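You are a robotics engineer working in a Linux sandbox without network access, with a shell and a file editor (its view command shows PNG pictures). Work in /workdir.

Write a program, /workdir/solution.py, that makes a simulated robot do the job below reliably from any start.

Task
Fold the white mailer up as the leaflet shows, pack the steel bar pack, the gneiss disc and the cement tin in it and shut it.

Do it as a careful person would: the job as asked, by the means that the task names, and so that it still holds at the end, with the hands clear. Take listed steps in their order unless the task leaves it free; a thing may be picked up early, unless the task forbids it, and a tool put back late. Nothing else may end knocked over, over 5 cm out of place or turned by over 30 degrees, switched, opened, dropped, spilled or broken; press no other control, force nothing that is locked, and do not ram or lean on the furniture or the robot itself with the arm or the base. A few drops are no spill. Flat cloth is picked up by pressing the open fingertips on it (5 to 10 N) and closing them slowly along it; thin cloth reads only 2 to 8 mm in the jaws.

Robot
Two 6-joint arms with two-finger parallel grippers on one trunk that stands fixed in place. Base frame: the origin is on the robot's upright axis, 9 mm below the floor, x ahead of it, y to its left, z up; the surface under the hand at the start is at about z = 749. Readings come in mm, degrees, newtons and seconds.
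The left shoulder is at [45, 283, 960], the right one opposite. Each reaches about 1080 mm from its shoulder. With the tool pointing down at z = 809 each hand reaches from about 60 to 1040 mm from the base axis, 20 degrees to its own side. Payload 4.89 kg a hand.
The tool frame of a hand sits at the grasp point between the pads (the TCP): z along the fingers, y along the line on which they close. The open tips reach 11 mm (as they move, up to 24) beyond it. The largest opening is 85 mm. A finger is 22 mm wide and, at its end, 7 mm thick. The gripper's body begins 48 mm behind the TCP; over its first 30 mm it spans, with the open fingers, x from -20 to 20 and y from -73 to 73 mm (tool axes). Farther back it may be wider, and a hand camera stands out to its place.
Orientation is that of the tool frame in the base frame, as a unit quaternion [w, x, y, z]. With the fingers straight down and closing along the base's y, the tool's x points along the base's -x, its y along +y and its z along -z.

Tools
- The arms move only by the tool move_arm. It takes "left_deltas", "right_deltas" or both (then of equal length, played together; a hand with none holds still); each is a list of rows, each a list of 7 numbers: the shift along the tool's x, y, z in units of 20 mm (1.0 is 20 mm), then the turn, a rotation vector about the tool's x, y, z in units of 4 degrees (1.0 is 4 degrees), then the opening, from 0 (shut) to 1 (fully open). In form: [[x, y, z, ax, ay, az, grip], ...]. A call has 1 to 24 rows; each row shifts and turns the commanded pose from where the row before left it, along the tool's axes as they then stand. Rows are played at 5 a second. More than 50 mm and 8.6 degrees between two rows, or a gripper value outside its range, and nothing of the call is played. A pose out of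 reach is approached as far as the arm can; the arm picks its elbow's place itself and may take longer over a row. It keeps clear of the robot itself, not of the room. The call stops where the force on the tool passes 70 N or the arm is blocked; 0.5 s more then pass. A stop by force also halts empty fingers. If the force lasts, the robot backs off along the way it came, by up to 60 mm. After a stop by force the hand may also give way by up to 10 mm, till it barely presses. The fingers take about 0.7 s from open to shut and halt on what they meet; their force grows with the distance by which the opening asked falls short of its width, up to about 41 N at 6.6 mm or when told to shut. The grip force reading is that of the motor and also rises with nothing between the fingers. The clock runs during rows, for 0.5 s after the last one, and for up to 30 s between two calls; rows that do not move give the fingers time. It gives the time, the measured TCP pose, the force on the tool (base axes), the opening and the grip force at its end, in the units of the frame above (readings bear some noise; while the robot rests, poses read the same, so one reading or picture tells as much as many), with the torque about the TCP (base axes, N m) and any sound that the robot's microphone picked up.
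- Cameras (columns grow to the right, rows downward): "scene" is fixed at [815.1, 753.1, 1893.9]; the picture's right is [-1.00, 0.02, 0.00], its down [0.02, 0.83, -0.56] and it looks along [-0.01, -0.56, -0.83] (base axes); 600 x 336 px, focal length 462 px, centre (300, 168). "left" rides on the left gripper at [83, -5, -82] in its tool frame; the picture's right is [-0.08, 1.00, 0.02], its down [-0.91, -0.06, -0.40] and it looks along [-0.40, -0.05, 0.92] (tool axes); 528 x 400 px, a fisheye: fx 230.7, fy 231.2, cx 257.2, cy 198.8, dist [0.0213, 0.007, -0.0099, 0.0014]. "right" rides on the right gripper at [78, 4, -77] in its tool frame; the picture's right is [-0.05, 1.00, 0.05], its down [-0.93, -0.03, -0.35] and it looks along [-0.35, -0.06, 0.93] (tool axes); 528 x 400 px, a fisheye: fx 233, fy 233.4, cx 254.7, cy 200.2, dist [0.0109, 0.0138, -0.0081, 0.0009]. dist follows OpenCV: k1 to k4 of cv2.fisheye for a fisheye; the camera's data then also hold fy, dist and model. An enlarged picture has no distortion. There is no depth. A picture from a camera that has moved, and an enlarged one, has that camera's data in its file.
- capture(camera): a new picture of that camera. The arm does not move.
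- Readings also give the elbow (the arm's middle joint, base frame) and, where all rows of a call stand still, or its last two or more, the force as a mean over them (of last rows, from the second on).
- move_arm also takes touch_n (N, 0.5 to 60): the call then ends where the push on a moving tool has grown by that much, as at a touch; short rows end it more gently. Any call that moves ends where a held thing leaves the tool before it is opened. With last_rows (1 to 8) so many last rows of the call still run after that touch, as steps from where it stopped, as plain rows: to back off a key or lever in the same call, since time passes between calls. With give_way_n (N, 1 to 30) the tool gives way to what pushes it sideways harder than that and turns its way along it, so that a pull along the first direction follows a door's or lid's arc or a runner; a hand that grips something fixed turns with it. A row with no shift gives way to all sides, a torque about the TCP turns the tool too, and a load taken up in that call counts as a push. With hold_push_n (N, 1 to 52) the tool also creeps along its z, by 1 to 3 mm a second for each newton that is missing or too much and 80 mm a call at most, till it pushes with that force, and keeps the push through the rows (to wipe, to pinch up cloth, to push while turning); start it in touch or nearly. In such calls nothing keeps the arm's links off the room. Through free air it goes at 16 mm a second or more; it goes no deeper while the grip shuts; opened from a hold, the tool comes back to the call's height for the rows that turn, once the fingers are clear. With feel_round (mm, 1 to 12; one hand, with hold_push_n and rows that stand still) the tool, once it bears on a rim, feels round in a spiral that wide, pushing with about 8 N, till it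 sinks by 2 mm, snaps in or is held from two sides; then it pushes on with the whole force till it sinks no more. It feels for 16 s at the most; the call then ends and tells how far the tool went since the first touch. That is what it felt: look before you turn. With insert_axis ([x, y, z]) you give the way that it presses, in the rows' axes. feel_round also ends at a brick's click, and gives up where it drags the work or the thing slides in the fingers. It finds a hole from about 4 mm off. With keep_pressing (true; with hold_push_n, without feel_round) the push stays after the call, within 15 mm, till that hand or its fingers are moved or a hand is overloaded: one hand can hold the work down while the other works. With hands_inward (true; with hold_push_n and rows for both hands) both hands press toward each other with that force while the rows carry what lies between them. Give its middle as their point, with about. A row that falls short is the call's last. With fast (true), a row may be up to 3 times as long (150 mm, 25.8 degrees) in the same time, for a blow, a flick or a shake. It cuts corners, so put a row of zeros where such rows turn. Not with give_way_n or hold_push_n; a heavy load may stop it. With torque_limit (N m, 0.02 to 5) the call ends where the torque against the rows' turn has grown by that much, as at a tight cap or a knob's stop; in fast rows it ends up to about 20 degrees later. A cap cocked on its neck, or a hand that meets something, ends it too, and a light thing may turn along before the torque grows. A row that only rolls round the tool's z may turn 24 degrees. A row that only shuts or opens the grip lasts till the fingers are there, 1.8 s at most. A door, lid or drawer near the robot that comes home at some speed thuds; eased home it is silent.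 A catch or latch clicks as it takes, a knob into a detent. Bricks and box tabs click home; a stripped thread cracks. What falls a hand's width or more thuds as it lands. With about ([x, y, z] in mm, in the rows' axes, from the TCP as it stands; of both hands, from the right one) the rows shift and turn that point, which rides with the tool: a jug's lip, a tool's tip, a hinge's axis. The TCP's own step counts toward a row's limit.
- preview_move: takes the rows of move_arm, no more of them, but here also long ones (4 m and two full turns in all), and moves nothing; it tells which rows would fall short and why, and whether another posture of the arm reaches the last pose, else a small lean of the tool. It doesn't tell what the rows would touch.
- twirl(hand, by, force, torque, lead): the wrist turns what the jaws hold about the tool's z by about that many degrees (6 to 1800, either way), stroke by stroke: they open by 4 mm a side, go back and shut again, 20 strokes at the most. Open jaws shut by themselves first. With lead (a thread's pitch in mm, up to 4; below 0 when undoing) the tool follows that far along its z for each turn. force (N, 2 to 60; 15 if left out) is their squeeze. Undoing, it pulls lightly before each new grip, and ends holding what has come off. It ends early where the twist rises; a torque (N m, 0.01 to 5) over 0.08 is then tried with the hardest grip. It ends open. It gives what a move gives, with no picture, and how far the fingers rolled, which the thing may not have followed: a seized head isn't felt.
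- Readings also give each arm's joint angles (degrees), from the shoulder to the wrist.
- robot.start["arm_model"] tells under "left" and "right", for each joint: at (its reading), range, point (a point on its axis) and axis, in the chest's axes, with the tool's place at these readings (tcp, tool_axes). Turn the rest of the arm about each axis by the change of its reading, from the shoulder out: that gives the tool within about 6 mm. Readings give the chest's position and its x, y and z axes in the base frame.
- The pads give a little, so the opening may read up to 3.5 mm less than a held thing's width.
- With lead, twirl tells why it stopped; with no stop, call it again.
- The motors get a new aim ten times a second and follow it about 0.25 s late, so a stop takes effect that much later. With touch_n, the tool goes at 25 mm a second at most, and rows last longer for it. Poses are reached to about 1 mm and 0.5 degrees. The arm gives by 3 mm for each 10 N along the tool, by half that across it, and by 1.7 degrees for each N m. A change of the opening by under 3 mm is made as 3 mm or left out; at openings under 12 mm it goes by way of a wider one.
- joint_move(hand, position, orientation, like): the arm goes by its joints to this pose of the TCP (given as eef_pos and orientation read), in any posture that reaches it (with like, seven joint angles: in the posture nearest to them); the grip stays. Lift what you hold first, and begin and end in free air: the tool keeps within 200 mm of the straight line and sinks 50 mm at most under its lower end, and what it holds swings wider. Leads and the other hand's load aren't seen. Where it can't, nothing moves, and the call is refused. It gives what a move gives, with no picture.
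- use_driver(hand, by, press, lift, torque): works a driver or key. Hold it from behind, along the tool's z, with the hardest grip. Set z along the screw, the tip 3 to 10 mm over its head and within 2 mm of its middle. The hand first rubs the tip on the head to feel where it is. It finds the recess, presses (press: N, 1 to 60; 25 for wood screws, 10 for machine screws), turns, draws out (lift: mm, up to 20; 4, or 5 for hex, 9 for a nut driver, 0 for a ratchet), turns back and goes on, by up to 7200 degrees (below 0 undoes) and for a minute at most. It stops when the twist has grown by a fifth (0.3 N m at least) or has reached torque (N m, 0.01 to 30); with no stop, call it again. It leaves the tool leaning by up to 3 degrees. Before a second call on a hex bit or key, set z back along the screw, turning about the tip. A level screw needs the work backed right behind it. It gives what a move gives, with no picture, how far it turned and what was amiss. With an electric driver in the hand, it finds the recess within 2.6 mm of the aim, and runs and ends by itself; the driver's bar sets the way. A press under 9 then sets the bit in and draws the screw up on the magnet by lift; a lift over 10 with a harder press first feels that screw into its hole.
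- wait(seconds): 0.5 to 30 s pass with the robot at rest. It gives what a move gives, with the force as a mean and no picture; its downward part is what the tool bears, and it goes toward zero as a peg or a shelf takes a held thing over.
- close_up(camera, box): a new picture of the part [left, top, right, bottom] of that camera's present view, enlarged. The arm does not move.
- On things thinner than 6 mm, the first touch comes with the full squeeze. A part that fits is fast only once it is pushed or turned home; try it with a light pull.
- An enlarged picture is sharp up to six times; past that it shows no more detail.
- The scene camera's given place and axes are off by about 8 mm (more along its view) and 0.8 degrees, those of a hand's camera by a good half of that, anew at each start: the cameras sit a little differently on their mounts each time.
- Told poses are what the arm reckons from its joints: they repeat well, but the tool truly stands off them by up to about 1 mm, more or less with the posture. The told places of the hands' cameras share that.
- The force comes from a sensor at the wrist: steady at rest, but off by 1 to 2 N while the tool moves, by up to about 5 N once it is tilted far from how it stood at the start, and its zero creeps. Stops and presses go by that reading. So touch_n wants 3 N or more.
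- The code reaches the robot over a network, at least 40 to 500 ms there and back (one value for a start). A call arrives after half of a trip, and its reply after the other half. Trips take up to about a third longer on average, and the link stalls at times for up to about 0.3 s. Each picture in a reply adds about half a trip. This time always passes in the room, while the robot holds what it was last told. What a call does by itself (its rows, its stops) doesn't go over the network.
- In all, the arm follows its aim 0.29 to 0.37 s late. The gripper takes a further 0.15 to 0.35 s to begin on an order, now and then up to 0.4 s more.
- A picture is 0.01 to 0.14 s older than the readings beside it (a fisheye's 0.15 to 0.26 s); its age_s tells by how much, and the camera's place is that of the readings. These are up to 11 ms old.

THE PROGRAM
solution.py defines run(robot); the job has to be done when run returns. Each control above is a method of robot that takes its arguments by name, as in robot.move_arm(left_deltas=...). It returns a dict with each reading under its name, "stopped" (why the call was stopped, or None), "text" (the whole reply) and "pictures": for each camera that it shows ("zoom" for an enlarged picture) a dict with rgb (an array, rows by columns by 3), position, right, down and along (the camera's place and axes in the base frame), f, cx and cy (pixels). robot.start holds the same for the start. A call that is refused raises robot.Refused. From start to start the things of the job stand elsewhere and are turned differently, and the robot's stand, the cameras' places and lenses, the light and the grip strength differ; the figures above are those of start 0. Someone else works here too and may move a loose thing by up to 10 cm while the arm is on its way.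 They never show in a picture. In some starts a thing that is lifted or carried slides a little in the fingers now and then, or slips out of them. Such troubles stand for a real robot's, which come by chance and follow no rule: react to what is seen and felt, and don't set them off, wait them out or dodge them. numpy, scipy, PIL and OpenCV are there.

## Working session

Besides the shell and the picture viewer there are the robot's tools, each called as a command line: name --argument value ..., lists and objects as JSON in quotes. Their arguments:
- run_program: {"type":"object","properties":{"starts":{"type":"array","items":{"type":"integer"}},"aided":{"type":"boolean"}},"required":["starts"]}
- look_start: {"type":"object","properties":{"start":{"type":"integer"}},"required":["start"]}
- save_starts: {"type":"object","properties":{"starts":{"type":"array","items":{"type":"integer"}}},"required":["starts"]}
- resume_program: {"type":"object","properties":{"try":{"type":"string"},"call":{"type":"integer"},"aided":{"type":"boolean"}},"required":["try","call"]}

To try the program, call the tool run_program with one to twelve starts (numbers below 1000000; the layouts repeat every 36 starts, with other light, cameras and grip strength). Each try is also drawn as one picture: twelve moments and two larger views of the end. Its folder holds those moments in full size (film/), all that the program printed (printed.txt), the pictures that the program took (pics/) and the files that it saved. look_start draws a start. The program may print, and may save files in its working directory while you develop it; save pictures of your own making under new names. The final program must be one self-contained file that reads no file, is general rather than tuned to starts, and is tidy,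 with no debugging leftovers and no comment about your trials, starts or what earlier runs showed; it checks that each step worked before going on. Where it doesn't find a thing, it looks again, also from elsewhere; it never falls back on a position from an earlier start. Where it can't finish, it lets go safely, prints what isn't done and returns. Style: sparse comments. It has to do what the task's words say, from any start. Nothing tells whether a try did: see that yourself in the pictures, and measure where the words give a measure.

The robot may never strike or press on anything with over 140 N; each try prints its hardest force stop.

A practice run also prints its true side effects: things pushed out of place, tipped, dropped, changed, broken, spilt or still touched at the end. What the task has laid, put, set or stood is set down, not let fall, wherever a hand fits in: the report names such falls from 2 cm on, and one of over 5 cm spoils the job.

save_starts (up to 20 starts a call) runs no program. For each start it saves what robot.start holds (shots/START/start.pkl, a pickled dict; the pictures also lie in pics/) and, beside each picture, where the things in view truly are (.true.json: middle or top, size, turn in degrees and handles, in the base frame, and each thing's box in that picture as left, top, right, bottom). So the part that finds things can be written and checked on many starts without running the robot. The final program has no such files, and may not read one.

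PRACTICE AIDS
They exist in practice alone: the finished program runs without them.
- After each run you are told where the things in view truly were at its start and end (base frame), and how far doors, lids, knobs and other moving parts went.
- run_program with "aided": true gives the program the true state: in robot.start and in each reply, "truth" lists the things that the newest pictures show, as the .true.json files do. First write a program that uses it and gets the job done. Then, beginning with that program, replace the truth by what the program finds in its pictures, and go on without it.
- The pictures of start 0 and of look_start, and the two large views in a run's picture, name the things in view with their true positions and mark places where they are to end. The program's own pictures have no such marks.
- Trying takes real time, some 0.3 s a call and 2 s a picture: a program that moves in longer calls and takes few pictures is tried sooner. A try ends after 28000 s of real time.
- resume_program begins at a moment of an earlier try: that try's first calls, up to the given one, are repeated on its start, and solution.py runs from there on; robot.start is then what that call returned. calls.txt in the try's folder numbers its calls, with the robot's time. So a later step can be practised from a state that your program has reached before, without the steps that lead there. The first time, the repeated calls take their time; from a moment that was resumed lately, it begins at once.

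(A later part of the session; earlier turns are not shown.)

```bash
cd /workdir && cat src/dev.py src/exp_full.py src/mock.py src/mock_fold.py src/mock_plan.py; cat ed.py lg.sh st.py
```

```text
import time, traceback
np.set_printoptions(precision=1,suppress=True,linewidth=220)
LOG=open('log.txt','w')
def log(*a): print(*a,file=LOG,flush=True)
class Spy:
    def __init__(s,robot):
        s.r=robot; s.start=robot.start; s.Refused=robot.Refused; s.T={}; s.n=0; s.see(robot.start); globals()['AIDED']=bool(s.T)
    def see(s,r):
        t=r.get('truth') or []
        if isinstance(t,dict): t=t['things']
        s.live=[k['name'].replace('white mailer ','') for k in t]
        s.T.update(zip(s.live,t))
    def __getattr__(s,n):
        def f(**k):
            r=getattr(s.r,n)(**k); s.n+=1; s.see(r)
            for l in r['text'].splitlines():
                if n in('move_arm','wait') and not l.startswith(('left','right','chest','clock')) and 'as was asked' not in l: log('      >>',s.n,l[:150])
            return r
        return f
    def box(s):
        m=s.T['white mailer']; o=vec(*m['centre'][:2],m['foot_top_z'][0]); yaw=m['yaw']
        return flat_frame(*o,yaw)
    def angles(s):
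        return ' '.join('%s=%.0f'%(''.join(w[0] for w in n.split()),s.T[n]['now']) for n in sorted(s.live) if abs(s.T[n].get('now',0))>=1 and (not ONLY or any(o in n for o in ONLY)))
def zoombox(cam,p,hw):
    d=p-cam['position']; z=d@cam['along']; u=cam['cx']+cam['f']*(d@cam['right'])/z; v=cam['cy']+cam['f']*(d@cam['down'])/z; w=cam['f']*hw/z
    return [max(0,int(u-w*1.78)),max(0,int(v-w)),min(600,int(u+w*1.78)),min(336,int(v+w))]
def trace(self,tag,pic=0):
    a=self.arms; r=a.robot
    if pic and PICS:
        if not hasattr(self,'_cam'): self._cam=r.capture(camera='scene')['pictures']['scene']
        r.close_up(camera='scene',box=zoombox(self._cam,apply(self.box,(0,0,60)),150))
        if WATCH: r.capture(camera=WATCH)
    b=np.linalg.inv(self.box)@r.box() if AIDED else np.eye(4)
    log('%3d %5.1f %-10s'%(r.n,a.reading['clock'],tag),*['%s%s e%.0f w%.0f F%s'%(HAND[h][0],self.local(a.tip(h)).round().astype(int),np.linalg.norm((a.pose(h)-a.aim[h])[:3,3]),a.width(h),(self.box[:3,:3].T@a.force(h)).round().astype(int)) for h in(-1,1)],
        'box',np.r_[b[:2,3],bearing(b[:3,0]),r.T['white mailer']['tilt'] if AIDED else 0].round().astype(int),r.angles())
Job.trace=trace
def trace_thing(self,t):
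    k=self.arms.robot.T.get(t.name)
    if k: log('   thing',t.name,'err',(t.middle[:2]-k['centre'][:2]),'size',vec(t.length,t.width),vec(*k['size']),'yaw err %.0f'%(wrap(2*(bearing(t.place[:3,0])-k['yaw']))/2) if t.name==PACK else '')
Job.trace_thing=trace_thing
WATCH=None
PICS=True
def true_thing(r,n,z):
    t=r.T[n]; return Thing(n,flat_frame(*t['centre'][:2],z,t['yaw']),*t['size'][:2])
_rows=Arms.rows
def rows(self,paths,speed):
    o=_rows(self,paths,speed)
    for s,p in o.items():
        m=joint_room(s,np.array(p)).min()
        if m<0: log('      !! room',HAND[s],round(m))
    return o
Arms.rows=rows
ONLY=()
import pickle, sys
LOOKS=open('looks.pkl','wb')
_look=Job.look
def look(self,*sides,tag=None):
    V=_look(self,*sides); r=self.arms.robot; a=self.arms
    if AIDED: self._cam=r.capture(camera='scene')['pictures']['scene']
    tag=tag or sys._getframe(1).f_code.co_name
    pickle.dump(dict(tag=tag,n=r.n,box=self.box,T=dict(r.T),live=r.live,views=[({**v.lens,'rgb':cv2.imencode('.png',v.lens['rgb'])[1]},v.side,v.mount.copy(),a.pose(v.side),a.width(v.side)) for v in V]),LOOKS); LOOKS.flush()
    return V
Job.look=look
def save_state(self,tag):
    log('== state',tag,'call',self.arms.robot.n)
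    pickle.dump(dict(box=self.box,mounts=self.mounts,table=self.table.__dict__,station=self.station,more=dict(shift=self.shift),things={n:t.__dict__ for n,t in self.things.items()},flat=self.flat,opening=self.arms.opening,aim=self.arms.aim,angles=getattr(self,'angles',{})),open(f'state_{tag}.pkl','wb'))
Job.save_state=save_state
def resumed(robot):
    import base64,zlib
    r=Spy(robot); j=Job(r); s=pickle.loads(zlib.decompress(base64.b64decode(STATE)))
    j.box,j.mounts,j.station,j.flat=s['box'],s['mounts'],s['station'],s['flat']; j.angles=s.get('angles',{})
    j.table=Table.__new__(Table); j.table.__dict__.update(s['table']); t=j.table
    t.cells=grid(t.frame,(-t.length,0),(0,900),t.STEP); t.room=t.room.astype(float)*4
    for n,d in s['things'].items():
        j.things[n]=Thing.__new__(Thing); j.things[n].__dict__.update(d)
    j.__dict__.update(s.get('more',{}))
    for h in HAND:
        if j.arms.width(h)<5: j.arms.opening[h]=0
    j._cam=r.capture(camera='scene')['pictures']['scene']; globals()['AIDED']=bool(r.T)
    return r,j
def run(robot):
    r=Spy(robot); j=Job(r)
    try:
        j.survey(); j.trace('survey'); log('z err %.1f'%(j.box[2,3]-r.box()[2,3]),'station',j.station,j.table.length,j.mounts)
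        for t in j.things.values(): j.trace_thing(t)
        j.place_blank(); j.save_state('placed')
        j.fold_tray(); j.save_state('tray')
        z=j.box[2,3]; j.box=r.box(); j.box[2,3]=z
        for n in (PACK,DISC,TIN): j.pack(n)
        j.look(tag='all packed'); j.box=r.box(); j.box[2,3]=z; j.save_state('packed')
        j.close()
    except Exception: log(traceback.format_exc()); j.trace('error',1)
"""kinematic mock: reach check of the fixed moves for a given work place"""
import sys; sys.path[:0]=['/workdir/src','/workdir']
from off import *; from final import *; import final, copy
final.log=lambda *a: None
np.set_printoptions(precision=0,suppress=True,linewidth=220)
TB=pickle.load(open('/workdir/pics/tables.pkl','rb'))
class MArms(Arms):
    def __init__(s,st):
        s.reading=st; s.aim={h:Arms.pose(s,h) for h in HAND}; s.opening={1:85,-1:85}; s.heard=''; s.carrying=False; s.rec=[]; s.tag=''
    def pose(s,h): return s.aim[h]
    def width(s,h): return s.opening[h]
    def wait(s,t): pass
    def move(s,paths,speed=200,opening=None,rest=0,**o):
        P=s.rows(paths,speed)
        f=sys._getframe(1)
        while f.f_code.co_name in('go','grip','press','let_up'): f=f.f_back
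        n=len(next(iter(P.values())))
        s.rec.append((f.f_code.co_name,f.f_lineno,{h:np.array(P.get(h,[s.aim[h]]*n)) for h in HAND},list(P)))
        for h,p in P.items():
            s.aim[h]=p[-1]
            if opening is not None: s.opening[h]=opening
        return False
def job(i):
    j=Job.__new__(Job); j.arms=MArms(start(i)); j.table,j.box=copy.deepcopy(TB[i]); j.flat=True; j.look=lambda *a,**k:[]; j.save_state=lambda *a:None; j.find_box=lambda *a:0; j.trace=lambda *a:None; j.trace_thing=lambda *a:None
    TT=truth(i); z=j.box[2,3]
    j.things={n:Thing(n,flat_frame(*TT[n]['centre'][:2],z,TT[n]['yaw']*(n==PACK)),*TT[n]['size'][:2]) for n in TINTS}
    t=j.table; t.length=1200; t.cells=grid(t.frame,(-1200,0),(0,900),5); u,v,_=np.moveaxis(t.local(t.cells),-1,0)
    t.room=ndimage.distance_transform_edt(~((v>700)|((v>480)&(u<-370)&(u>-840))))*5
    j.choose_places(); return j
def rooms(j):
    R={}
    for n,l,P,moved in j.arms.rec:
        for h in moved:
            m=joint_room(h,P[h]).min(); k=(n,l,HAND[h][0]); R[k]=min(R.get(k,99),m)
    return R
import inspect
exec(inspect.getsource(joint_room).replace('def joint_room','def room_parts').replace('np.minimum.reduce([elbow - 15,','np.array([np.where(elbow>15,elbow-15,810.3-np.hypot(r,h)),'))
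PN=['far','near','shoulder','pitch','swing','roll','plate','other']
def rooms(j):
    R={}
    for n,l,P,moved in j.arms.rec:
        for h in moved:
            m=room_parts(h,P[h]).min(1)
            for q,x in zip(PN,m):
                k='%s:%d%s/%s'%(n[:9],l,HAND[h][0],q); R[k]=min(R.get(k,99),x)
    return R
def bad(j,lim=2): 
    R=rooms(j); return ' '.join('%s %.0f'%(k,R[k]) for k in sorted(R,key=R.get) if R[k]<lim)
def sim_place(j,out):
    final.find_thing=lambda name,*a: copy.deepcopy(j.things[name]); final.calibrate=lambda v,T,h:T
    j.table.refine_edge=lambda *a:1; pass
    def pick(name,side,camera,lean):
        t=j.things[name]; out.append('%s%s/%d%s'%(HAND[side][0].upper(),name.split()[-1],lean,j.table.local(t.middle)[:2].round().astype(int)))
        j.arms.grip=lambda s,o: j.arms.opening.update({s:t.span(camera)}) or t.span(camera)
        r=Job.pick(j,name,side,camera,lean); del j.arms.grip; return r
    def slide(nooks,route):
        out.append('<%s %d>'%(','.join(n[0][:2] for n in nooks.values()),len(route))); Job.slide(j,nooks,route)
    j.pick=pick; j.slide=slide
    j.look_round(); j.place_blank()
import clr
GP={w:np.concatenate([p[::7] for p in clr.parts(w).values()]) for w in(0,)}
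def plate_gap(h,T):
    def d(p):
        q=np.c_[p[:,0]-175,p[:,2]-797]; return (np.linalg.norm(np.maximum(q,0),axis=1)+np.minimum(q.max(1),0)).min()
    return min([(d(apply(T,GP[0])),'hand')]+[(d(np.linspace(a,b,20))-r,n) for n,(a,b,r) in clr.arm_points(h,T).items() if n[0] in 'wf'])
def plate(j,lim=20):
    R={}
    for n,l,P,moved in j.arms.rec:
        for h in moved:
            for T in P[h]:
                if T[0,3]<600:
                    d,what=plate_gap(h,T); k='%s:%d%s.%s'%(n[:9],l,HAND[h][0],what); R[k]=min(R.get(k,99),d)
    return ' '.join('%s/plate %.0f'%(k,R[k]) for k in sorted(R,key=R.get) if R[k]<lim)
def stand(j,lim=45):
    R={}; n=unit([0,-250,190]); up=unit([0,190,250])
    def d(p):
        q=j.table.local(p)-(0,490,0); a=q@up; 
        return np.sqrt(np.maximum(abs(q[:,0]+605)-235,0)**2+np.maximum(abs(a-160)-160,0)**2+np.maximum(q@n,0)**2).min()
    for f,l,P,moved in j.arms.rec:
        for h in moved:
            for T in P[h]:
                m=min([d(apply(T,GP[0][::5]))]+[d(np.linspace(a,b,8))-r for a,b,r in clr.arm_points(h,T).values()])
                k='%s:%d%s'%(f[:9],l,HAND[h][0]); R[k]=min(R.get(k,99),m)
    return ' '.join('%s/stand %.0f'%(k,R[k]) for k in sorted(R,key=R.get) if R[k]<lim)
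def armarm(j,lim=25):
    R={}
    for f,l,P,moved in j.arms.rec:
        for A,B in zip(P[1],P[-1]):
            m=clr.armarm(np.eye(4),A,B); k='%s:%d/%s-%s'%(f[:9],l,*m[1:]); R[k]=min(R.get(k,99),m[0])
    return ' '.join('%s %.0f'%(k,R[k]) for k in sorted(R,key=R.get) if R[k]<lim)
def tray(j,first,lim=15):
    R={}; F=panel_frames(clr.TRAY); inv=np.linalg.inv(j.box)
    def d(p):
        q=apply(inv,p); return min(np.linalg.norm(np.maximum(abs(q-c)-h,0),axis=1).min() for c,h in(((0,64,150),(84,5,91)),((0,66,125),(145,8,45)),((100,0,33),(5,63,33)),((-100,0,33),(5,63,33)),((0,-62,32),(100,2,32))))
    for f,l,P,moved in j.arms.rec[first:]:
        for h in moved:
            for T in P[h]:
                m=min([d(apply(T,GP[0][::2]))]+[d(np.linspace(a,b,12))-r for a,b,r in clr.arm_points(h,T).values()])
                k='%s:%d%s'%(f[:9],l,HAND[h][0]); R[k]=min(R.get(k,99),m)
    return ' '.join('%s/tray %.0f'%(k,R[k]) for k in sorted(R,key=R.get) if R[k]<lim)
import sys; sys.path[:0]=['/workdir/src']
from mock import *
for i in (map(int,sys.argv[1:]) if sys.argv[1:] else range(36)):
    j=job(i); W=j.work_place()
    j.box=W; j.arms.aim={h:j.aside(h) for h in HAND}; j.arms.rec=[]
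    j.fold_tray(); j.close()
    print('%2d'%i,'yaw %.0f u %.0f'%(xyyaw(W)[3],j.station),xyyaw(j.shift)[[0,1,3]],'%.0f %.0f'%(blank_room(W),tray_room(j.box)),j.hand_for(back_room,1),j.hand_for(front_room,-1),bad(j,4)[:330],plate(j),stand(j),armarm(j))
import sys,time; sys.path[:0]=['/workdir/src']
from mock import *
for i in (map(int,sys.argv[1:]) if sys.argv[1:] else range(36)):
    j=job(i); out=[]; t0=time.time(); k=999
    try:
        sim_place(j,out); out.append('|'); j.flat=False; j.withdraw(); k=len(j.arms.rec)
        for n in (PACK,DISC,TIN): j.pack(n)
    except Failed as e: out.append('FAILED '+str(e))
    print(i,' '.join(out),'%.0fs'%(time.time()-t0),'##',bad(j,0),plate(j),stand(j,25),armarm(j),tray(j,k,2.5))
def sub(p,*pairs):
    p='/workdir/src/'+p; s=open(p).read()
    for a,b in pairs:
        assert s.count(a)==1,(p,a,s.count(a)); s=s.replace(a,b)
    open(p,'w').write(s)
def between(p,a,b,new):
    p='/workdir/src/'+p; s=open(p).read(); i=s.index(a); j=s.index(b,i) if b else len(s); open(p,'w').write(s[:i]+new+s[j:])
#!/bin/bash
# ./lg.sh RUN_start [from-regex] : compact log
cd /workdir; sed -n "/${2:-.}/,\$p" runs/$1/log.txt | grep -v '^    [ ~^]*[~^]$\|Traceback\|File "solution.py", line [0-9]*, in \(run\|go\)' | sed 's/  */ /g; s/\[ /[/g' | cut -c1-${W:-200}
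#!/usr/bin/env python3
"""./st.py RUN_start tag : embeds a saved state for resumed()"""
import sys,pickle,base64,zlib,numpy as np
s=pickle.load(open(f'/workdir/runs/{sys.argv[1]}/state_{sys.argv[2]}.pkl','rb')); s['table'].pop('cells'); s['table']['room']=np.uint8(np.minimum(s['table']['room'],200)/4)
open('/workdir/src/state.py','w').write('STATE=%r\n'%base64.b64encode(zlib.compress(pickle.dumps(s))))
```

```bash
cd /workdir && W=230 ./lg.sh 037_start1 "state placed" | head -120
```

```text
== state placed call 68
 71 131.0 tipped l[1 -122 -7] e1 w85 F[1 0 3] r[111 284 24] e2 w0 F[-1 -1 0] box [0 -5 0 15] fw=-4
 74 138.0 pressed l[1 -30 11] e0 w86 F[0 6 33] r[69 263 23] e2 w0 F[0 -1 0] box [-2 -1 1 0] bw=9 fw=1 l=7
 76 151.1 held l[1 -30 11] e0 w86 F[1 3 35] r[2 23 32] e5 w0 F[4 8 10] box [-2 -1 1 0] bw=144 fw=1 lbe=-20 l=-7 rbe=-20 tf=1
 77 156.3 back done l[1 -30 11] e0 w86 F[1 4 36] r[221 -70 170] e1 w0 F[0 0 1] box [-2 -1 1 0] bw=83 fw=1 lbe=-8 rbe=-8
 86 172.4 pushed l[-39 -31 29] e8 w0 F[1 -14 9] r[29 13 4] e1 w0 F[9 -1 35] box [-2 0 0 0] bw=82 fw=142 lbe=-8 lfe=-13 rbe=-8 rfe=-13
 88 179.3 held l[-39 -29 27] e5 w0 F[0 -10 5] r[29 13 3] e1 w0 F[9 0 35] box [-2 0 0 0] bw=82 fw=146 lbe=-8 lfe=-26 rbe=-8 rfe=-26
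 89 185.3 front done l[-221 -70 170] e1 w0 F[-1 0 0] r[29 13 3] e1 w0 F[9 0 35] box [-2 0 0 0] bw=82 fw=86 lbe=-8 lfe=-11 rbe=-8 rfe=-11
 95 193.6 ear l[-64 -38 21] e1 w0 F[-1 0 1] r[29 13 3] e1 w0 F[8 0 35] box [-2 0 0 0] bw=82 fw=80 lbe=-8 lfe=161 rbe=-8 rfe=-11
 97 199.5 ear done l[-190 0 110] e0 w0 F[-1 0 0] r[29 13 3] e1 w0 F[7 -1 34] box [-2 0 0 0] bw=82 fw=80 rbe=-8 rfe=-11
 99 207.7 ear l[-64 38 20] e1 w0 F[-2 0 0] r[28 13 3] e1 w0 F[7 -1 35] box [-2 0 0 0] bw=76 fw=80 lbe=160 lfe=93 rbe=-8 rfe=-11
101 215.2 ear done l[-191 0 111] e1 w0 F[-1 0 0] r[28 13 3] e1 w0 F[7 -1 35] box [-2 0 0 0] bw=74 fw=80 lbe=92 rbe=-8 rfe=-11
 box agreed 0.91
116 238.2 ear l[-29 0 3] e0 w0 F[4 -6 29] r[64 -39 22] e2 w0 F[1 0 0] box [-1 -1 0 0] bw=74 fw=78 lbe=92 lfe=93 rbe=-8 rfe=158
118 245.0 ear done l[-29 0 3] e0 w0 F[4 -6 29] r[190 1 112] e2 w0 F[0 -1 0] box [-1 -1 0 0] bw=74 fw=78 lbe=92 lfe=93 rbe=-8 rfe=92
120 254.0 ear l[-29 0 3] e0 w0 F[4 -6 29] r[64 39 21] e1 w0 F[1 -1 0] box [-1 -1 0 0] bw=72 fw=78 lbe=92 lfe=93 rbe=157 rfe=92
122 261.5 ear done l[-29 0 3] e1 w0 F[3 -6 29] r[190 0 112] e2 w0 F[0 -1 0] box [-1 0 0 0] bw=72 fw=78 lbe=92 lfe=93 rbe=90 rfe=92
 box agreed 0.95
== state ears call 133
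136 280.8 pinched l[-219 -68 170] e2 w0 F[0 0 0] r[50 -61 42] e2 w3 F[0 -1 0] box [0 1 0 0] bw=72 fw=90 lbe=92 lfe=93 rbe=90 rfe=92
137 282.0 shifted l[-228 -59 170] e2 w0 F[-1 0 0] r[50 -61 42] e1 w3 F[-1 -1 0] box [0 0 0 0] bw=72 fw=90 lbe=92 lfe=93 rbe=90 rfe=92
138 283.4 lifted l[-228 -59 170] e2 w0 F[-1 0 -1] r[53 -60 71] e2 w3 F[0 -1 0] box [1 1 0 12] bw=72 fw=80 lfe=93 rbe=90 rfe=92 row=3
139 285.8 under l[-229 7 7] e1 w0 F[-5 2 0] r[54 -61 71] e1 w3 F[3 -1 -1] box [0 0 0 12] bw=72 fw=79 lbe=92 lfe=93 rbe=90 rfe=92 row=3
140 287.3 lowered l[-228 7 7] e1 w0 F[-3 2 0] r[49 -61 42] e2 w3 F[0 0 1] box [-1 1 0 0] bw=72 fw=90 lbe=92 lfe=93 liw=5 low=10 lwt=5 rbe=90 rfe=92
141 289.7 raised l[-133 1 102] e1 w0 F[-2 0 0] r[50 -61 42] e2 w3 F[0 -1 1] box [0 1 0 0] bw=72 fw=90 lbe=92 lfe=93 liw=6 low=74 lwt=7 rbe=90 rfe=92
143 294.3 level l[-82 1 72] e2 w54 F[-2 -1 3] r[50 -61 42] e2 w3 F[1 -1 1] box [1 2 0 0] bw=73 fw=90 lbe=99 lfe=93 liw=27 low=90 lwt=55 rbe=90 rfe=92
146 302.3 upright l[-83 1 72] e1 w53 F[-2 0 2] r[50 74 224] e2 w0 F[0 0 1] box [3 0 -1 0] bw=88 fw=86 lbe=92 lfe=93 liw=28 low=90 lwt=58 l=3 rfe=92 tf=2
147 304.2 rolled l[-92 1 29] e2 w53 F[1 -1 2] r[50 74 224] e2 w0 F[0 0 0] box [4 1 -1 0] bw=88 fw=86 lbe=92 lfe=92 liw=47 low=90 lwt=99 l=3 rfe=92 tf=2
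148 305.8 near l[-93 1 19] e2 w34 F[2 0 2] r[50 74 224] e2 w0 F[0 0 0] box [2 0 -1 0] bw=88 fw=86 lbe=92 lfe=92 liw=60 low=90 lwt=99 l=3 rfe=92 tf=2
150 310.4 righted l[-99 1 20] e2 w9 F[0 -1 -1] r[50 74 224] e2 w0 F[0 0 1] box [1 3 0 0] bw=88 fw=86 lbe=90 lfe=90 liw=118 low=90 lwt=61 l=3 rfe=92 tf=2
151 311.8 lean l[-99 2 22] e3 w13 F[1 -2 3] r[50 74 224] e2 w0 F[0 0 0] box [2 4 0 1] bw=88 fw=86 lbe=90 lfe=90 liw=107 low=90 lwt=73 l=4 rfe=92 tf=2
152 313.0 lean l[-100 3 23] e3 w14 F[0 -2 3] r[50 74 224] e2 w0 F[0 0 0] box [2 4 0 1] bw=88 fw=86 lbe=90 lfe=90 liw=102 low=90 lwt=78 l=4 rfe=92 tf=2
 >> 153 heard: click, click
153 314.2 lean l[-101 3 23] e4 w16 F[1 -3 4] r[50 74 224] e2 w0 F[0 0 1] box [2 4 0 1] bw=88 fw=86 lbe=90 lfe=90 liw=100 low=90 lwt=81 l=4 rfe=92 tf=2
155 318.2 eased l[-97 1 20] e2 w21 F[-1 0 0] r[50 74 224] e2 w0 F[0 0 1] box [4 3 -1 0] bw=89 fw=88 lbe=90 lfe=90 liw=98 low=90 lwt=81 l=2 rfe=92 tf=2
159 325.1 tamp l[-99 1 66] e10 w0 F[-1 -3 19] r[50 74 224] e2 w0 F[0 0 0] box [4 3 -1 0] bw=89 fw=88 lbe=90 lfe=90 liw=98 low=90 lwt=81 l=2 rfe=92 tf=2
 box agreed 0.95
== state left call 165
168 342.9 pinched l[-49 -61 44] e3 w3 F[-1 0 1] r[216 -66 171] e2 w0 F[0 0 0] box [-1 1 -1 0] bw=89 fw=90 lbe=90 lfe=90 liw=98 low=90 lwt=81 l=1 rfe=92
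169 344.3 shifted l[-49 -61 44] e3 w3 F[-1 0 1] r[219 -69 171] e2 w0 F[0 0 0] box [-1 1 0 0] bw=89 fw=90 lbe=90 lfe=90 liw=98 low=90 lwt=81 l=1 rfe=92
170 345.5 lifted l[-53 -61 59] e2 w3 F[-2 1 -1] r[219 -69 171] e2 w0 F[-1 0 0] box [-2 0 0 5] bw=89 fw=90 lbe=90 lfe=90 liw=98 low=90 lwt=81 l=1 rfe=92
171 347.7 under l[-53 -61 59] e2 w3 F[-2 1 0] r[229 -7 7] e1 w0 F[-1 -1 0] box [-2 0 0 5] bw=89 fw=90 lbe=90 lfe=90 liw=98 low=90 lwt=81
172 349.0 lowered l[-49 -62 44] e3 w3 F[-1 0 2] r[229 -7 7] e1 w0 F[0 -1 0] box [-2 0 0 0] bw=89 fw=90 lbe=90 lfe=90 liw=98 low=90 lwt=81 rbe=90 riw=4 row=9 rwt=5
173 351.4 raised l[-50 -61 44] e3 w3 F[-2 1 1] r[133 1 103] e1 w0 F[0 0 1] box [-2 0 0 0] fw=90 lfe=90 liw=98 low=90 lwt=81 rbe=90 rfe=92 riw=7 row=74 rwt=7
175 355.9 level l[-50 -61 44] e3 w3 F[-3 0 0] r[83 1 72] e2 w53 F[1 0 2] box [-2 1 0 0] fw=90 lfe=90 liw=98 low=90 lwt=81 rbe=90 rfe=92 riw=12 row=90 rwt=71
176 357.7 rolled l[-49 -61 44] e3 w3 F[-2 0 0] r[93 1 31] e3 w54 F[-1 1 4] box [-2 0 0 0] fw=90 lfe=90 liw=98 low=90 lwt=81 rbe=90 rfe=91 riw=49 row=90 rwt=100
177 359.3 near l[-48 -61 44] e3 w3 F[1 1 1] r[94 1 19] e2 w35 F[-3 0 1] box [-1 1 0 0] fw=90 lfe=90 liw=98 low=90 lwt=81 rbe=90 rfe=90 riw=60 row=90 rwt=99
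179 364.0 righted l[-49 -61 44] e3 w3 F[1 1 0] r[99 0 21] e1 w9 F[-3 -1 0] box [-1 1 0 0] fw=90 lfe=90 liw=98 low=90 lwt=81 rbe=90 rfe=90 riw=119 row=90 rwt=60
180 365.4 lean l[-49 -60 45] e4 w3 F[-2 3 1] r[99 2 23] e3 w12 F[0 -1 3] box [-1 1 1 1] fw=90 lfe=90 liw=98 low=90 lwt=81 rbe=90 rfe=90 riw=108 row=90 rwt=72
181 366.6 lean l[-49 -60 45] e4 w3 F[-2 3 1] r[100 2 23] e3 w14 F[0 -2 3] box [-1 1 1 1] fw=90 lfe=90 liw=98 low=90 lwt=81 rbe=90 rfe=90 riw=103 row=90 rwt=77
 >> 182 heard: click, click
182 367.9 lean l[-50 -60 45] e4 w3 F[-2 4 2] r[101 3 23] e4 w16 F[-1 -2 4] box [-1 1 1 1] fw=90 lfe=90 liw=98 low=90 lwt=81 rbe=90 rfe=90 riw=100 row=90 rwt=80
184 371.4 eased l[-50 -61 45] e3 w3 F[-2 0 1] r[99 1 21] e1 w22 F[0 1 0] box [-2 0 0 0] fw=90 lfe=90 liw=98 low=90 lwt=81 rbe=90 rfe=90 riw=98 row=90 rwt=81
188 378.3 tamp l[-50 -61 44] e3 w3 F[-3 1 -2] r[98 1 66] e11 w0 F[4 1 21] box [-2 0 0 0] fw=90 lfe=90 liw=98 low=90 lwt=81 rbe=90 rfe=90 riw=94 row=90 rwt=86
196 387.6 tray l[-227 -68 165] e10 w40 F[-1 0 1] r[219 -69 171] e2 w0 F[-1 0 0] box [-2 0 0 0] fw=90 liw=98 low=90 lwt=81 l=1 riw=94 row=90 rwt=85 tf=1
== state tray call 196
 spot steel bar pack [0.41]
 thing steel bar pack err [0.8 1. ] size [71.2 47.8] [74. 48. 18.] yaw err 0
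207 411.4 set down l[-230 -68 176] e0 w85 F[-2 0 0] r[26 6 10] e0 w48 F[0 0 0] box [0 0 0 0] bw=89 fw=90 lfe=90 liw=98 low=90 lwt=81 l=1 riw=94 row=90 rwt=85
 >> 211 the right forearm leant on something, up to 21 N
211 420.0 pushed l[-230 -68 176] e0 w85 F[-1 0 0] r[-19 4 10] e1 w0 F[0 0 0] box [-1 0 0 0] bw=89 fw=90 lfe=90 liw=98 low=90 lwt=81 riw=94 row=90 rwt=85
 thing steel bar pack err [2.4 6.4] size [71.2 48.1] [74. 48. 18.] yaw err 3
 spot gneiss disc [0.08]
 thing gneiss disc err [2.9 -0.3] size [52.9 52.9] [55. 55. 19.] 
229 452.8 set down l[26 -12 9] e0 w55 F[-1 1 0] r[224 -70 182] e0 w85 F[0 0 0] box [-1 0 0 0] bw=89 fw=90 liw=98 low=90 lwt=81 riw=94 row=90 rwt=85
233 460.6 pushed l[17 -10 9] e0 w0 F[-1 1 -1] r[224 -70 182] e0 w85 F[0 0 0] box [-1 0 0 0] bw=89 fw=90 liw=98 low=90 lwt=81 riw=94 row=90 rwt=85
 thing gneiss disc err [2.5 -2.8] size [52.9 55.6] [55. 55. 19.] 
 spot cement tin [0.55]
 thing cement tin err [3.7 0.1] size [46.5 46.5] [50. 50. 19.] 
251 492.2 set down l[-223 -69 183] e1 w85 F[-1 1 0] r[28 28 8] e4 w49 F[1 0 6] box [-1 0 0 0] bw=89 fw=90 liw=98 low=90 lwt=81 riw=94 row=90 rwt=85
 thing cement tin err [1.3 -0.2] size [46.5 49.8] [50. 50. 19.] 
== state packed call 263
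266 515.2 flap held l[-40 62 213] e1 w3 F[-2 1 1] r[225 -69 184] e1 w85 F[0 0 0] box [1 -1 0 0] bw=90 liw=98 low=90 lwt=81 riw=94 row=90 rwt=85
268 522.4 wing l[-40 62 213] e1 w3 F[-4 2 1] r[52 48 141] e2 w0 F[2 -3 0] box [0 -5 0 0] bw=90 fw=90 liw=98 lwt=81 l=-2 riw=94 rlw=172 row=90 rwt=85 tf=2
271 531.5 wing done l[-39 62 213] e1 w3 F[-2 1 1] r[174 -14 141] e1 w0 F[0 0 0] box [0 -4 0 0] bw=90 liw=98 lwt=81 l=-1 rbe=90 riw=94 rlw=102 row=90 rwt=85 tf=1
281 547.4 flap held l[-199 -8 261] e2 w40 F[-1 1 0] r[41 62 215] e1 w3 F[-1 -1 0] box [0 -4 0 0] bw=90 fw=90 lwt=81 l=-1 rbe=90 riw=94 rlw=102 row=90 rwt=85 tf=1
283 553.4 wing l[-50 48 141] e1 w0 F[-3 2 -1] r[41 62 215] e1 w3 F[2 0 0] box [2 -5 0 0] bw=90 fw=90 liw=98 llw=171 low=90 lwt=81 l=-2 riw=94 rlw=102 rwt=85 tf=2
286 562.6 wing done l[-173 -14 140] e0 w0 F[-1 2 0] r[41 62 215] e1 w3 F[1 -1 0] box [2 -4 0 0] bw=90 liw=98 llw=102 low=90 lwt=81 l=-1 rbe=90 riw=94 rlw=102 rwt=85 tf=2
293 572.1 rim held l[-108 0 62] e0 w0 F[1 -3 20] r[41 61 215] e1 w3 F[-1 0 0] box [1 -2 0 0] bw=90 fw=90 lbe=90 liw=98 llw=102 low=90 lwt=81 rlw=102 rwt=85
294 575.9 flap l[-108 0 62] e0 w0 F[1 -1 20] r[41 31 186] e2 w3 F[-1 -3 1] box [1 0 0 0] bw=89 fw=90 lbe=90 liw=98 llw=102 low=90 lwt=81 rlw=102 rwt=85 tf=87
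299 588.6 flap done l[-109 1 62] e1 w0 F[0 -1 20] r[200 -10 262] e1 w40 F[0 0 0] box [1 0 0 0] bw=90 fw=90 lbe=90 liw=98 llw=102 low=90 lwt=81 rlw=102 rwt=85 tf=49
304 596.0 behind l[-109 1 62] e1 w0 F[1 0 20] r[15 85 162] e1 w0 F[0 1 0] box [1 0 0 0] bw=90 fw=90 liw=98 llw=102 low=90 lwt=81 riw=94 rlw=102 rwt=85 tf=49
306 597.8 lid 25 l[-109 1 62] e1 w0 F[0 0 20] r[15 33 156] e1 w0 F[-1 3 0] box [1 0 0 0] bw=91 fw=90 liw=98 llw=102 low=90 lwt=81 l=21 riw=94 rlw=102 rwt=85 tf=49
307 601.6 lid 55 l[-109 1 62] e1 w0 F[0 -1 20] r[15 -11 124] e1 w0 F[0 3 1] box [1 -1 0 0] bw=91 fw=90 liw=98 llw=102 low=90 lwt=81 l=52 riw=94 rlw=102 rwt=85 tf=49
308 603.4 lid 84 l[-109 1 62] e1 w0 F[0 0 19] r[15 -30 80] e3 w0 F[0 2 8] box [1 -1 0 0] fw=90 liw=98 llw=102 low=90 lwt=81 l=81 riw=94 rlw=102 row=90 rwt=85 tf=49
311 610.8 sprung l[-109 1 62] e1 w0 F[0 0 20] r[15 7 177] e0 w0 F[0 0 0] box [1 -1 0 0] bw=91 fw=90 liw=98 llw=101 low=90 lwt=81 l=49 riw=94 rlw=102 rwt=85 tf=49
317 618.3 straddle l[-109 1 62] e1 w0 F[0 0 20] r[15 -40 136] e0 w70 F[-1 1 0] box [1 -1 0 0] bw=91 fw=90 llw=101 low=90 lwt=81 l=49 riw=94 rlw=102 row=90 rwt=85 tf=49
318 619.9 tuck 51 73 l[-109 1 62] e1 w0 F[0 0 20] r[14 -35 117] e1 w71 F[-1 -2 2] box [1 -1 0 0] bw=91 fw=90 llw=101 low=90 lwt=81 l=52 riw=94 rlw=102 row=90 rwt=85 tf=69
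319 621.5 tuck 52 95 l[-109 1 62] e1 w0 F[0 0 20] r[14 -23 105] e1 w71 F[-2 -3 2] box [1 -1 0 0] bw=89 fw=90 llw=101 low=90 lwt=81 l=53 riw=94 rlw=102 row=90 rwt=85 tf=91
320 623.1 tuck 53 116 l[-109 1 62] e1 w0 F[0 0 20] r[14 -9 96] e1 w71 F[-2 -4 3] box [1 -1 0 0] bw=88 fw=90 llw=101 low=90 lwt=81 l=55 riw=94 rlw=102 row=90 rwt=85 tf=111
321 624.5 tuck 62 116 l[-109 1 62] e1 w0 F[0 0 20] r[15 -13 85] e1 w72 F[-1 -1 2] box [1 0 0 0] bw=88 fw=90 llw=101 low=90 lwt=81 l=63 riw=94 rlw=102 row=90 rwt=85 tf=112
322 625.9 tuck 68 111 l[-109 1 62] e1 w0 F[0 0 20] r[15 -18 78] e1 w71 F[-1 -1 1] box [1 0 0 0] bw=89 fw=90 llw=101 low=90 lwt=81 l=67 riw=94 rlw=102 row=90 rwt=85 tf=109
 >> 323 stopped in row 2 (right hand): the held thing left the tool; the commanded pose is now the measured one
323 627.8 over l[-109 1 62] e0 w0 F[0 0 20] r[15 -35 76] e0 w70 F[-1 1 1] box [1 -1 0 0] bw=91 fw=90 llw=101 low=90 lwt=81 l=79 riw=94 rlw=102 row=90 rwt=85 tf=98
324 630.5 near l[-108 0 62] e1 w0 F[1 -2 20] r[14 -65 75] e7 w73 F[0 12 10] box [2 -6 -3 0] bw=91 fw=90 llw=101 low=90 lwt=81 l=82 riw=94 rlw=102 row=90 rwt=85 tf=97
325 632.2 home l[-108 0 62] e0 w0 F[1 -2 19] r[14 -64 75] e0 w71 F[1 3 4] box [2 -6 -3 0] bw=91 fw=90 llw=101 low=90 lwt=81 l=82 riw=94 rlw=102 row=90 rwt=85 tf=97
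327 639.5 free l[-109 0 62] e0 w0 F[1 -2 19] r[13 -65 133] e2 w70 F[0 1 0] box [2 -6 -3 0] bw=91 fw=90 llw=101 low=90 lwt=81 l=82 riw=94 rlw=102 row=90 rwt=85 tf=97
335 650.3 end l[-221 -71 171] e1 w0 F[-1 0 0] r[222 -70 176] e1 w70 F[0 0 0] box [2 -6 -3 0] fw=90 llw=101 low=90 lwt=81 l=82 rlw=102 row=90 rwt=85 tf=97
```

```bash
cd /workdir && cat src/fit_test.py src/off.py src/clr.py; ls runs | tail -12; ls runs/037_start1 runs/037_start1/pics | head -60
```

```text
import sys,time; sys.path[:0]=['/workdir/src','/workdir']
from off import *; from final import *; import final
final.log=lambda *a:None
np.set_printoptions(precision=1,suppress=True,linewidth=220)
NM={'front wall':'front','back wall':'back','lid':'lid','tuck flap':'flap'}
for s,h in HAND.items(): NM.update({h+' '+a:(b,s) for a,b in(('front ear','front ear'),('back ear','back ear'),('outer wall','outer'),('wall top','top'),('inner wall','inner'),('lid wing','wing'))})
def tangles(l): return {**dict.fromkeys(PANELS,0),**{NM[k]:t['now'] for k,t in l['T'].items() if k in NM}}
def live(l): return [NM[k] for k in l['live'] if k in NM]
def sh(n): return n if isinstance(n,str) else ''.join(w[0] for w in n[0].split())+'%+d'%n[1]
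def overlay(v,T,A,k=2):
    im=cv2.resize(v.lens['rgb'],None,fx=k,fy=k,interpolation=cv2.INTER_CUBIC); r=rims_in_sight(apply(np.linalg.inv(T),v.pose()[:3,3]),A,PANELS)
    P=(v.pixels(apply(T,r[:,0]))+.5)*k-.5
    for p in P: cv2.circle(im,tuple(np.int32(np.round(p))),1,(255,0,0),-1)
    a=np.maximum(np.int32(P.min(0))-20,0); b=np.int32(P.max(0))+20
    return im[a[1]:b[1],a[0]:b[0]]
"""offline helpers"""
import numpy as np, json, cv2, glob, pickle
def load(f):
    c=json.load(open(f[:-4]+'.json')); c={k:(np.array(v) if isinstance(v,list) else v) for k,v in c.items()}
    c['rgb']=cv2.imread(f)[:,:,::-1].copy(); return c
def project(c,P):
    d=np.asarray(P,float)-c['position']; x,y,z=d@c['right'],d@c['down'],d@c['along']
    if c.get('model')=='fisheye':
        r=np.hypot(x,y)+1e-9; t=np.arctan2(r,z); k=c['dist']; s=t*(1+k[0]*t**2+k[1]*t**4+k[2]*t**6+k[3]*t**8)/r
        s=np.where(t<1.25,s,1e3)
    else: s=1/np.maximum(z,1e-3)
    return np.stack([c['cx']+c['f']*x*s,c['cy']+c.get('fy',c['f'])*y*s],-1)
def warp(c,P):
    u=project(c,P).astype(np.float32); return cv2.remap(c['rgb'],u[...,0],u[...,1],cv2.INTER_LINEAR)
def truth(i):
    T={}
    for f in glob.glob(f'/workdir/shots/{i}/pics/*.true.json'):
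        for t in json.load(open(f))['things']: T[t['name']]=t
    return T
def start(i): return pickle.load(open(f'/workdir/shots/{i}/start.pkl','rb'))
def true_box(i):
    import final
    m=truth(i)['white mailer']; return final.flat_frame(*m['centre'][:2],m['foot_top_z'][0],m['yaw'])
def start_views(i):
    import final
    s=start(i); a=final.Arms(type('R',(),{'start':s})); return [final.View(s['pictures'][final.HAND[h]],h,np.zeros(6),a.pose(h),a.width(h)) for h in(-1,1)]
def xyyaw(T): return np.r_[T[:3,3],np.degrees(np.arctan2(T[1,0],T[0,0]))]
def saved_views(d):
    import final
    o,T=pickle.load(open(f'/workdir/runs/{d}/views.pkl','rb')); M={1:np.zeros(6),-1:np.zeros(6)}
    return [(t,final.View(p,s,M[s],H,w)) for t,p,s,H,w in o],T
def show(ims,cols,f='/workdir/pics/m.png'):
    ims=[np.uint8(np.clip(np.nan_to_num(i),0,255)) for i in ims]; ims=[np.dstack([i]*3) if i.ndim==2 else i[...,::-1] for i in ims]
    h=max(i.shape[0] for i in ims); w=max(i.shape[1] for i in ims); ims=[np.pad(i,((0,h-i.shape[0]+2),(0,w-i.shape[1]+2),(0,0))) for i in ims]
    while len(ims)%cols: ims.append(ims[0]*0)
    cv2.imwrite(f,np.vstack([np.hstack(ims[r:r+cols]) for r in range(0,len(ims),cols)]))
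def looks(d):
    import final
    f=open(f'/workdir/runs/{d}/looks.pkl','rb'); out=[]
    while True:
        try: L=pickle.load(f)
        except Exception: return out
        L['V']=[final.View({**p,'rgb':cv2.imdecode(p['rgb'],1)},s,m,H,w) for p,s,m,H,w in L['views']]
        if 'white mailer' in L['T']:
            m=L['T']['white mailer']; L['true']=final.flat_frame(*m['centre'][:2],L['box'][2,3] if L['box'] is not None else 0,m['yaw'])
        out.append(L)
"""offline clearance checker"""
import sys; sys.path.insert(0,'/workdir')
from final import *
def boxpts(x,y,d,st=3):
    g=[np.linspace(a,b,max(2,int(abs(b-a)/st)+1)) for a,b in(x,y,d)]
    return np.stack(np.meshgrid(*g),-1).reshape(-1,3)
def parts(w):
    t=tip_length(w); P={}
    def add(n,p,z0): p=p.copy(); p[:,2]=z0-p[:,2]; P[n]=np.r_[P.get(n,np.zeros((0,3))),p]
    for s in(1,-1):
        add('pad%+d'%s,boxpts((-11,11),(s*w/2,s*(w/2+7)),(0,37),2),t)
        add('bak%+d'%s,boxpts((-7.5,7.5),(s*(w/2+7),s*(w/2+13)),(6,45),2),t)
        d0=24-t
        for d in np.arange(40+d0,103,3):
            y=np.interp(d,(40+d0,50+d0,87,103),(w/2+15,w/2+31,62+w*.03,50+w*.2))
            add('link%+d'%s,boxpts((-20,20),(s*(0 if d>72 else w/2*(72-d)/(32-d0)),s*y),(d,d)),24)
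    a=np.linspace(0,360,60)
    for d in np.arange(105,320,5): add('body',np.c_[42*cos(a),42*sin(a),0*a+d],24)
    add('conn',boxpts((-55,-40),(-12,12),(105,145)),24)
    add('cam',boxpts((62,102),(-20,20),(88,128)),24); add('cam',boxpts((40,70),(-10,10),(120,160)),24)
    return P
def dist(poly,q):
    poly=np.array(poly,float); a=poly; e=np.roll(poly,-1,0)-a
    r=q[:,None,:2]-a; t=np.clip((r*e).sum(-1)/(e*e).sum(-1),0,1); d=np.linalg.norm(r-t[...,None]*e,axis=-1).min(1)
    cr=((a[:,1]>q[:,None,1])!=(a[:,1]+e[:,1]>q[:,None,1]))&(q[:,None,0]<a[:,0]+e[:,0]*(q[:,None,1]-a[:,1])/(e[:,1]+1e-12))
    d=np.where(cr.sum(1)%2==1,-d,d); h=abs(q[:,2]-1.5)-1.5
    return np.where((d<0)&(h<0),d,np.hypot(np.maximum(d,0),np.maximum(h,0)))
def clear(T,w=0,angles={},tilt=None,lim=12):
    """parts nearer than lim to panels; negative = how far inside the outline it pierces"""
    F=panel_frames(angles); out=[]
    for n,p in parts(w).items():
        p=apply(T,p)
        if p[:,2].min()<lim/2 and not n.startswith(('pad','bak')): out.append('%s/table %.0f'%(n,p[:,2].min()))
        for k,(_,_,_,poly) in PANELS.items():
            M=F[k] if tilt is None else tilt@F[k]
            q=apply(np.linalg.inv(M),p); q=q[abs(q[:,2]-1.5)<lim+2]
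            if len(q):
                d=dist(poly,q).min()
                if d<lim: out.append('%s/%s %.0f'%(n,k if isinstance(k,str) else k[0]+'%+d'%k[1],d))
    return ', '.join(out)
def between(A,wa,B,wb):
    from scipy.spatial import cKDTree
    return min((cKDTree(apply(A,p)).query(apply(B,q)[::3])[0].min().round(),n,m) for n,p in parts(wa).items() for m,q in parts(wb).items())
def seesaw(a,edge=-80):
    R=turn(X,a); p=vec(0,edge,0); return frame(p-R@p,R)
def arm_points(side,T):
    m=vec(1,-side,1); z=T[:3,2]*m; wr=T[:3,3]*m-242.1*z-vec(60,420,960)
    hd=bearing(wr)+np.degrees(np.arcsin(133.9/np.hypot(*wr[:2]))); out=vec(cos(hd),sin(hd),0); ac=np.cross(Z,out); link=unit(np.cross(z,ac))
    e=wr-100*link; r,h=e@out,e[2]
    el=np.degrees(np.arccos(np.clip((r*r+h*h-425**2-392.3**2)/(2*425*392.3),-1,1)))
    sh=np.degrees(np.arctan2(r,h)-np.arctan2(392.3*sin(el),425+392.3*cos(el)))
    E=425*(sin(sh)*out+cos(sh)*Z); w1=e+127*ac
    caps={'w3':(wr-20*z,wr+100*z,40),'w2':(e-20*link,wr,40),'w1':(w1+45*ac,e,42),'fore':(E-7*ac,w1,40),'elbow':(E-20*ac,E-150*ac,58),'upper':(-138*ac,E-138*ac,52)}
    return {k:((a+vec(60,420,960))*m,(b+vec(60,420,960))*m,r) for k,(a,b,r) in caps.items()}
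def armclear(side,box,T,angles={},lim=25):
    F=panel_frames(angles); out=[]
    for n,(a,b,r) in arm_points(side,box@T).items():
        p=apply(np.linalg.inv(box),np.linspace(a,b,40))
        for k,(_,_,_,poly) in PANELS.items():
            d=max(dist(poly,apply(np.linalg.inv(F[k]),p)).min(),0)-r
            if d<lim: out.append('%s/%s %.0f'%(n,k if isinstance(k,str) else k[0]+'%+d'%k[1],d))
        if p[:,2].min()-r<lim and n[0]=='w': out.append('%s/table %.0f'%(n,p[:,2].min()-r))
    return ', '.join(out)
def armarm(box,A,B):
    P=arm_points(1,box@A); Q=arm_points(-1,box@B)
    return min((np.linalg.norm(np.linspace(a,b,30)[:,None]-np.linspace(c,d,30),axis=-1).min().round()-r-q,n,m) for n,(a,b,r) in P.items() for m,(c,d,q) in Q.items())
TRAY={'front':90,'back':90,**{(n,s):90 for n in('front ear','back ear','outer','top','inner') for s in(1,-1)}}
031_start7
032_start14
033_start14
034_start14
035_start14
036_start14
037_start1
037_start14
037_start29
037_start35
038_start1
039_start1
runs/037_start1:
calls.txt
film
film.png
log.txt
looks.pkl
pics
printed.txt
solution.py
state_ears.pkl
state_left.pkl
state_packed.pkl
state_placed.pkl
state_tray.pkl

runs/037_start1/pics:
000_left.json
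000_left.png
000_right.json
000_right.png
000_scene.json
000_scene.png
004_right.json
004_right.png
005_left.json
005_left.png
006_scene.json
006_scene.png
010_right.json
010_right.png
011_left.json
011_left.png
012_scene.json
012_scene.png
015_right.json
015_right.png
017_left.json
017_left.png
018_scene.json
018_scene.png
026_right.json
026_right.png
027_scene.json
027_scene.png
043_left.json
043_left.png
044_scene.json
044_scene.png
060_right.json
060_right.png
061_left.json
061_left.png
062_scene.json
062_scene.png
070_right.json
070_right.png
072_left.json
072_left.png
073_scene.json
073_scene.png
```

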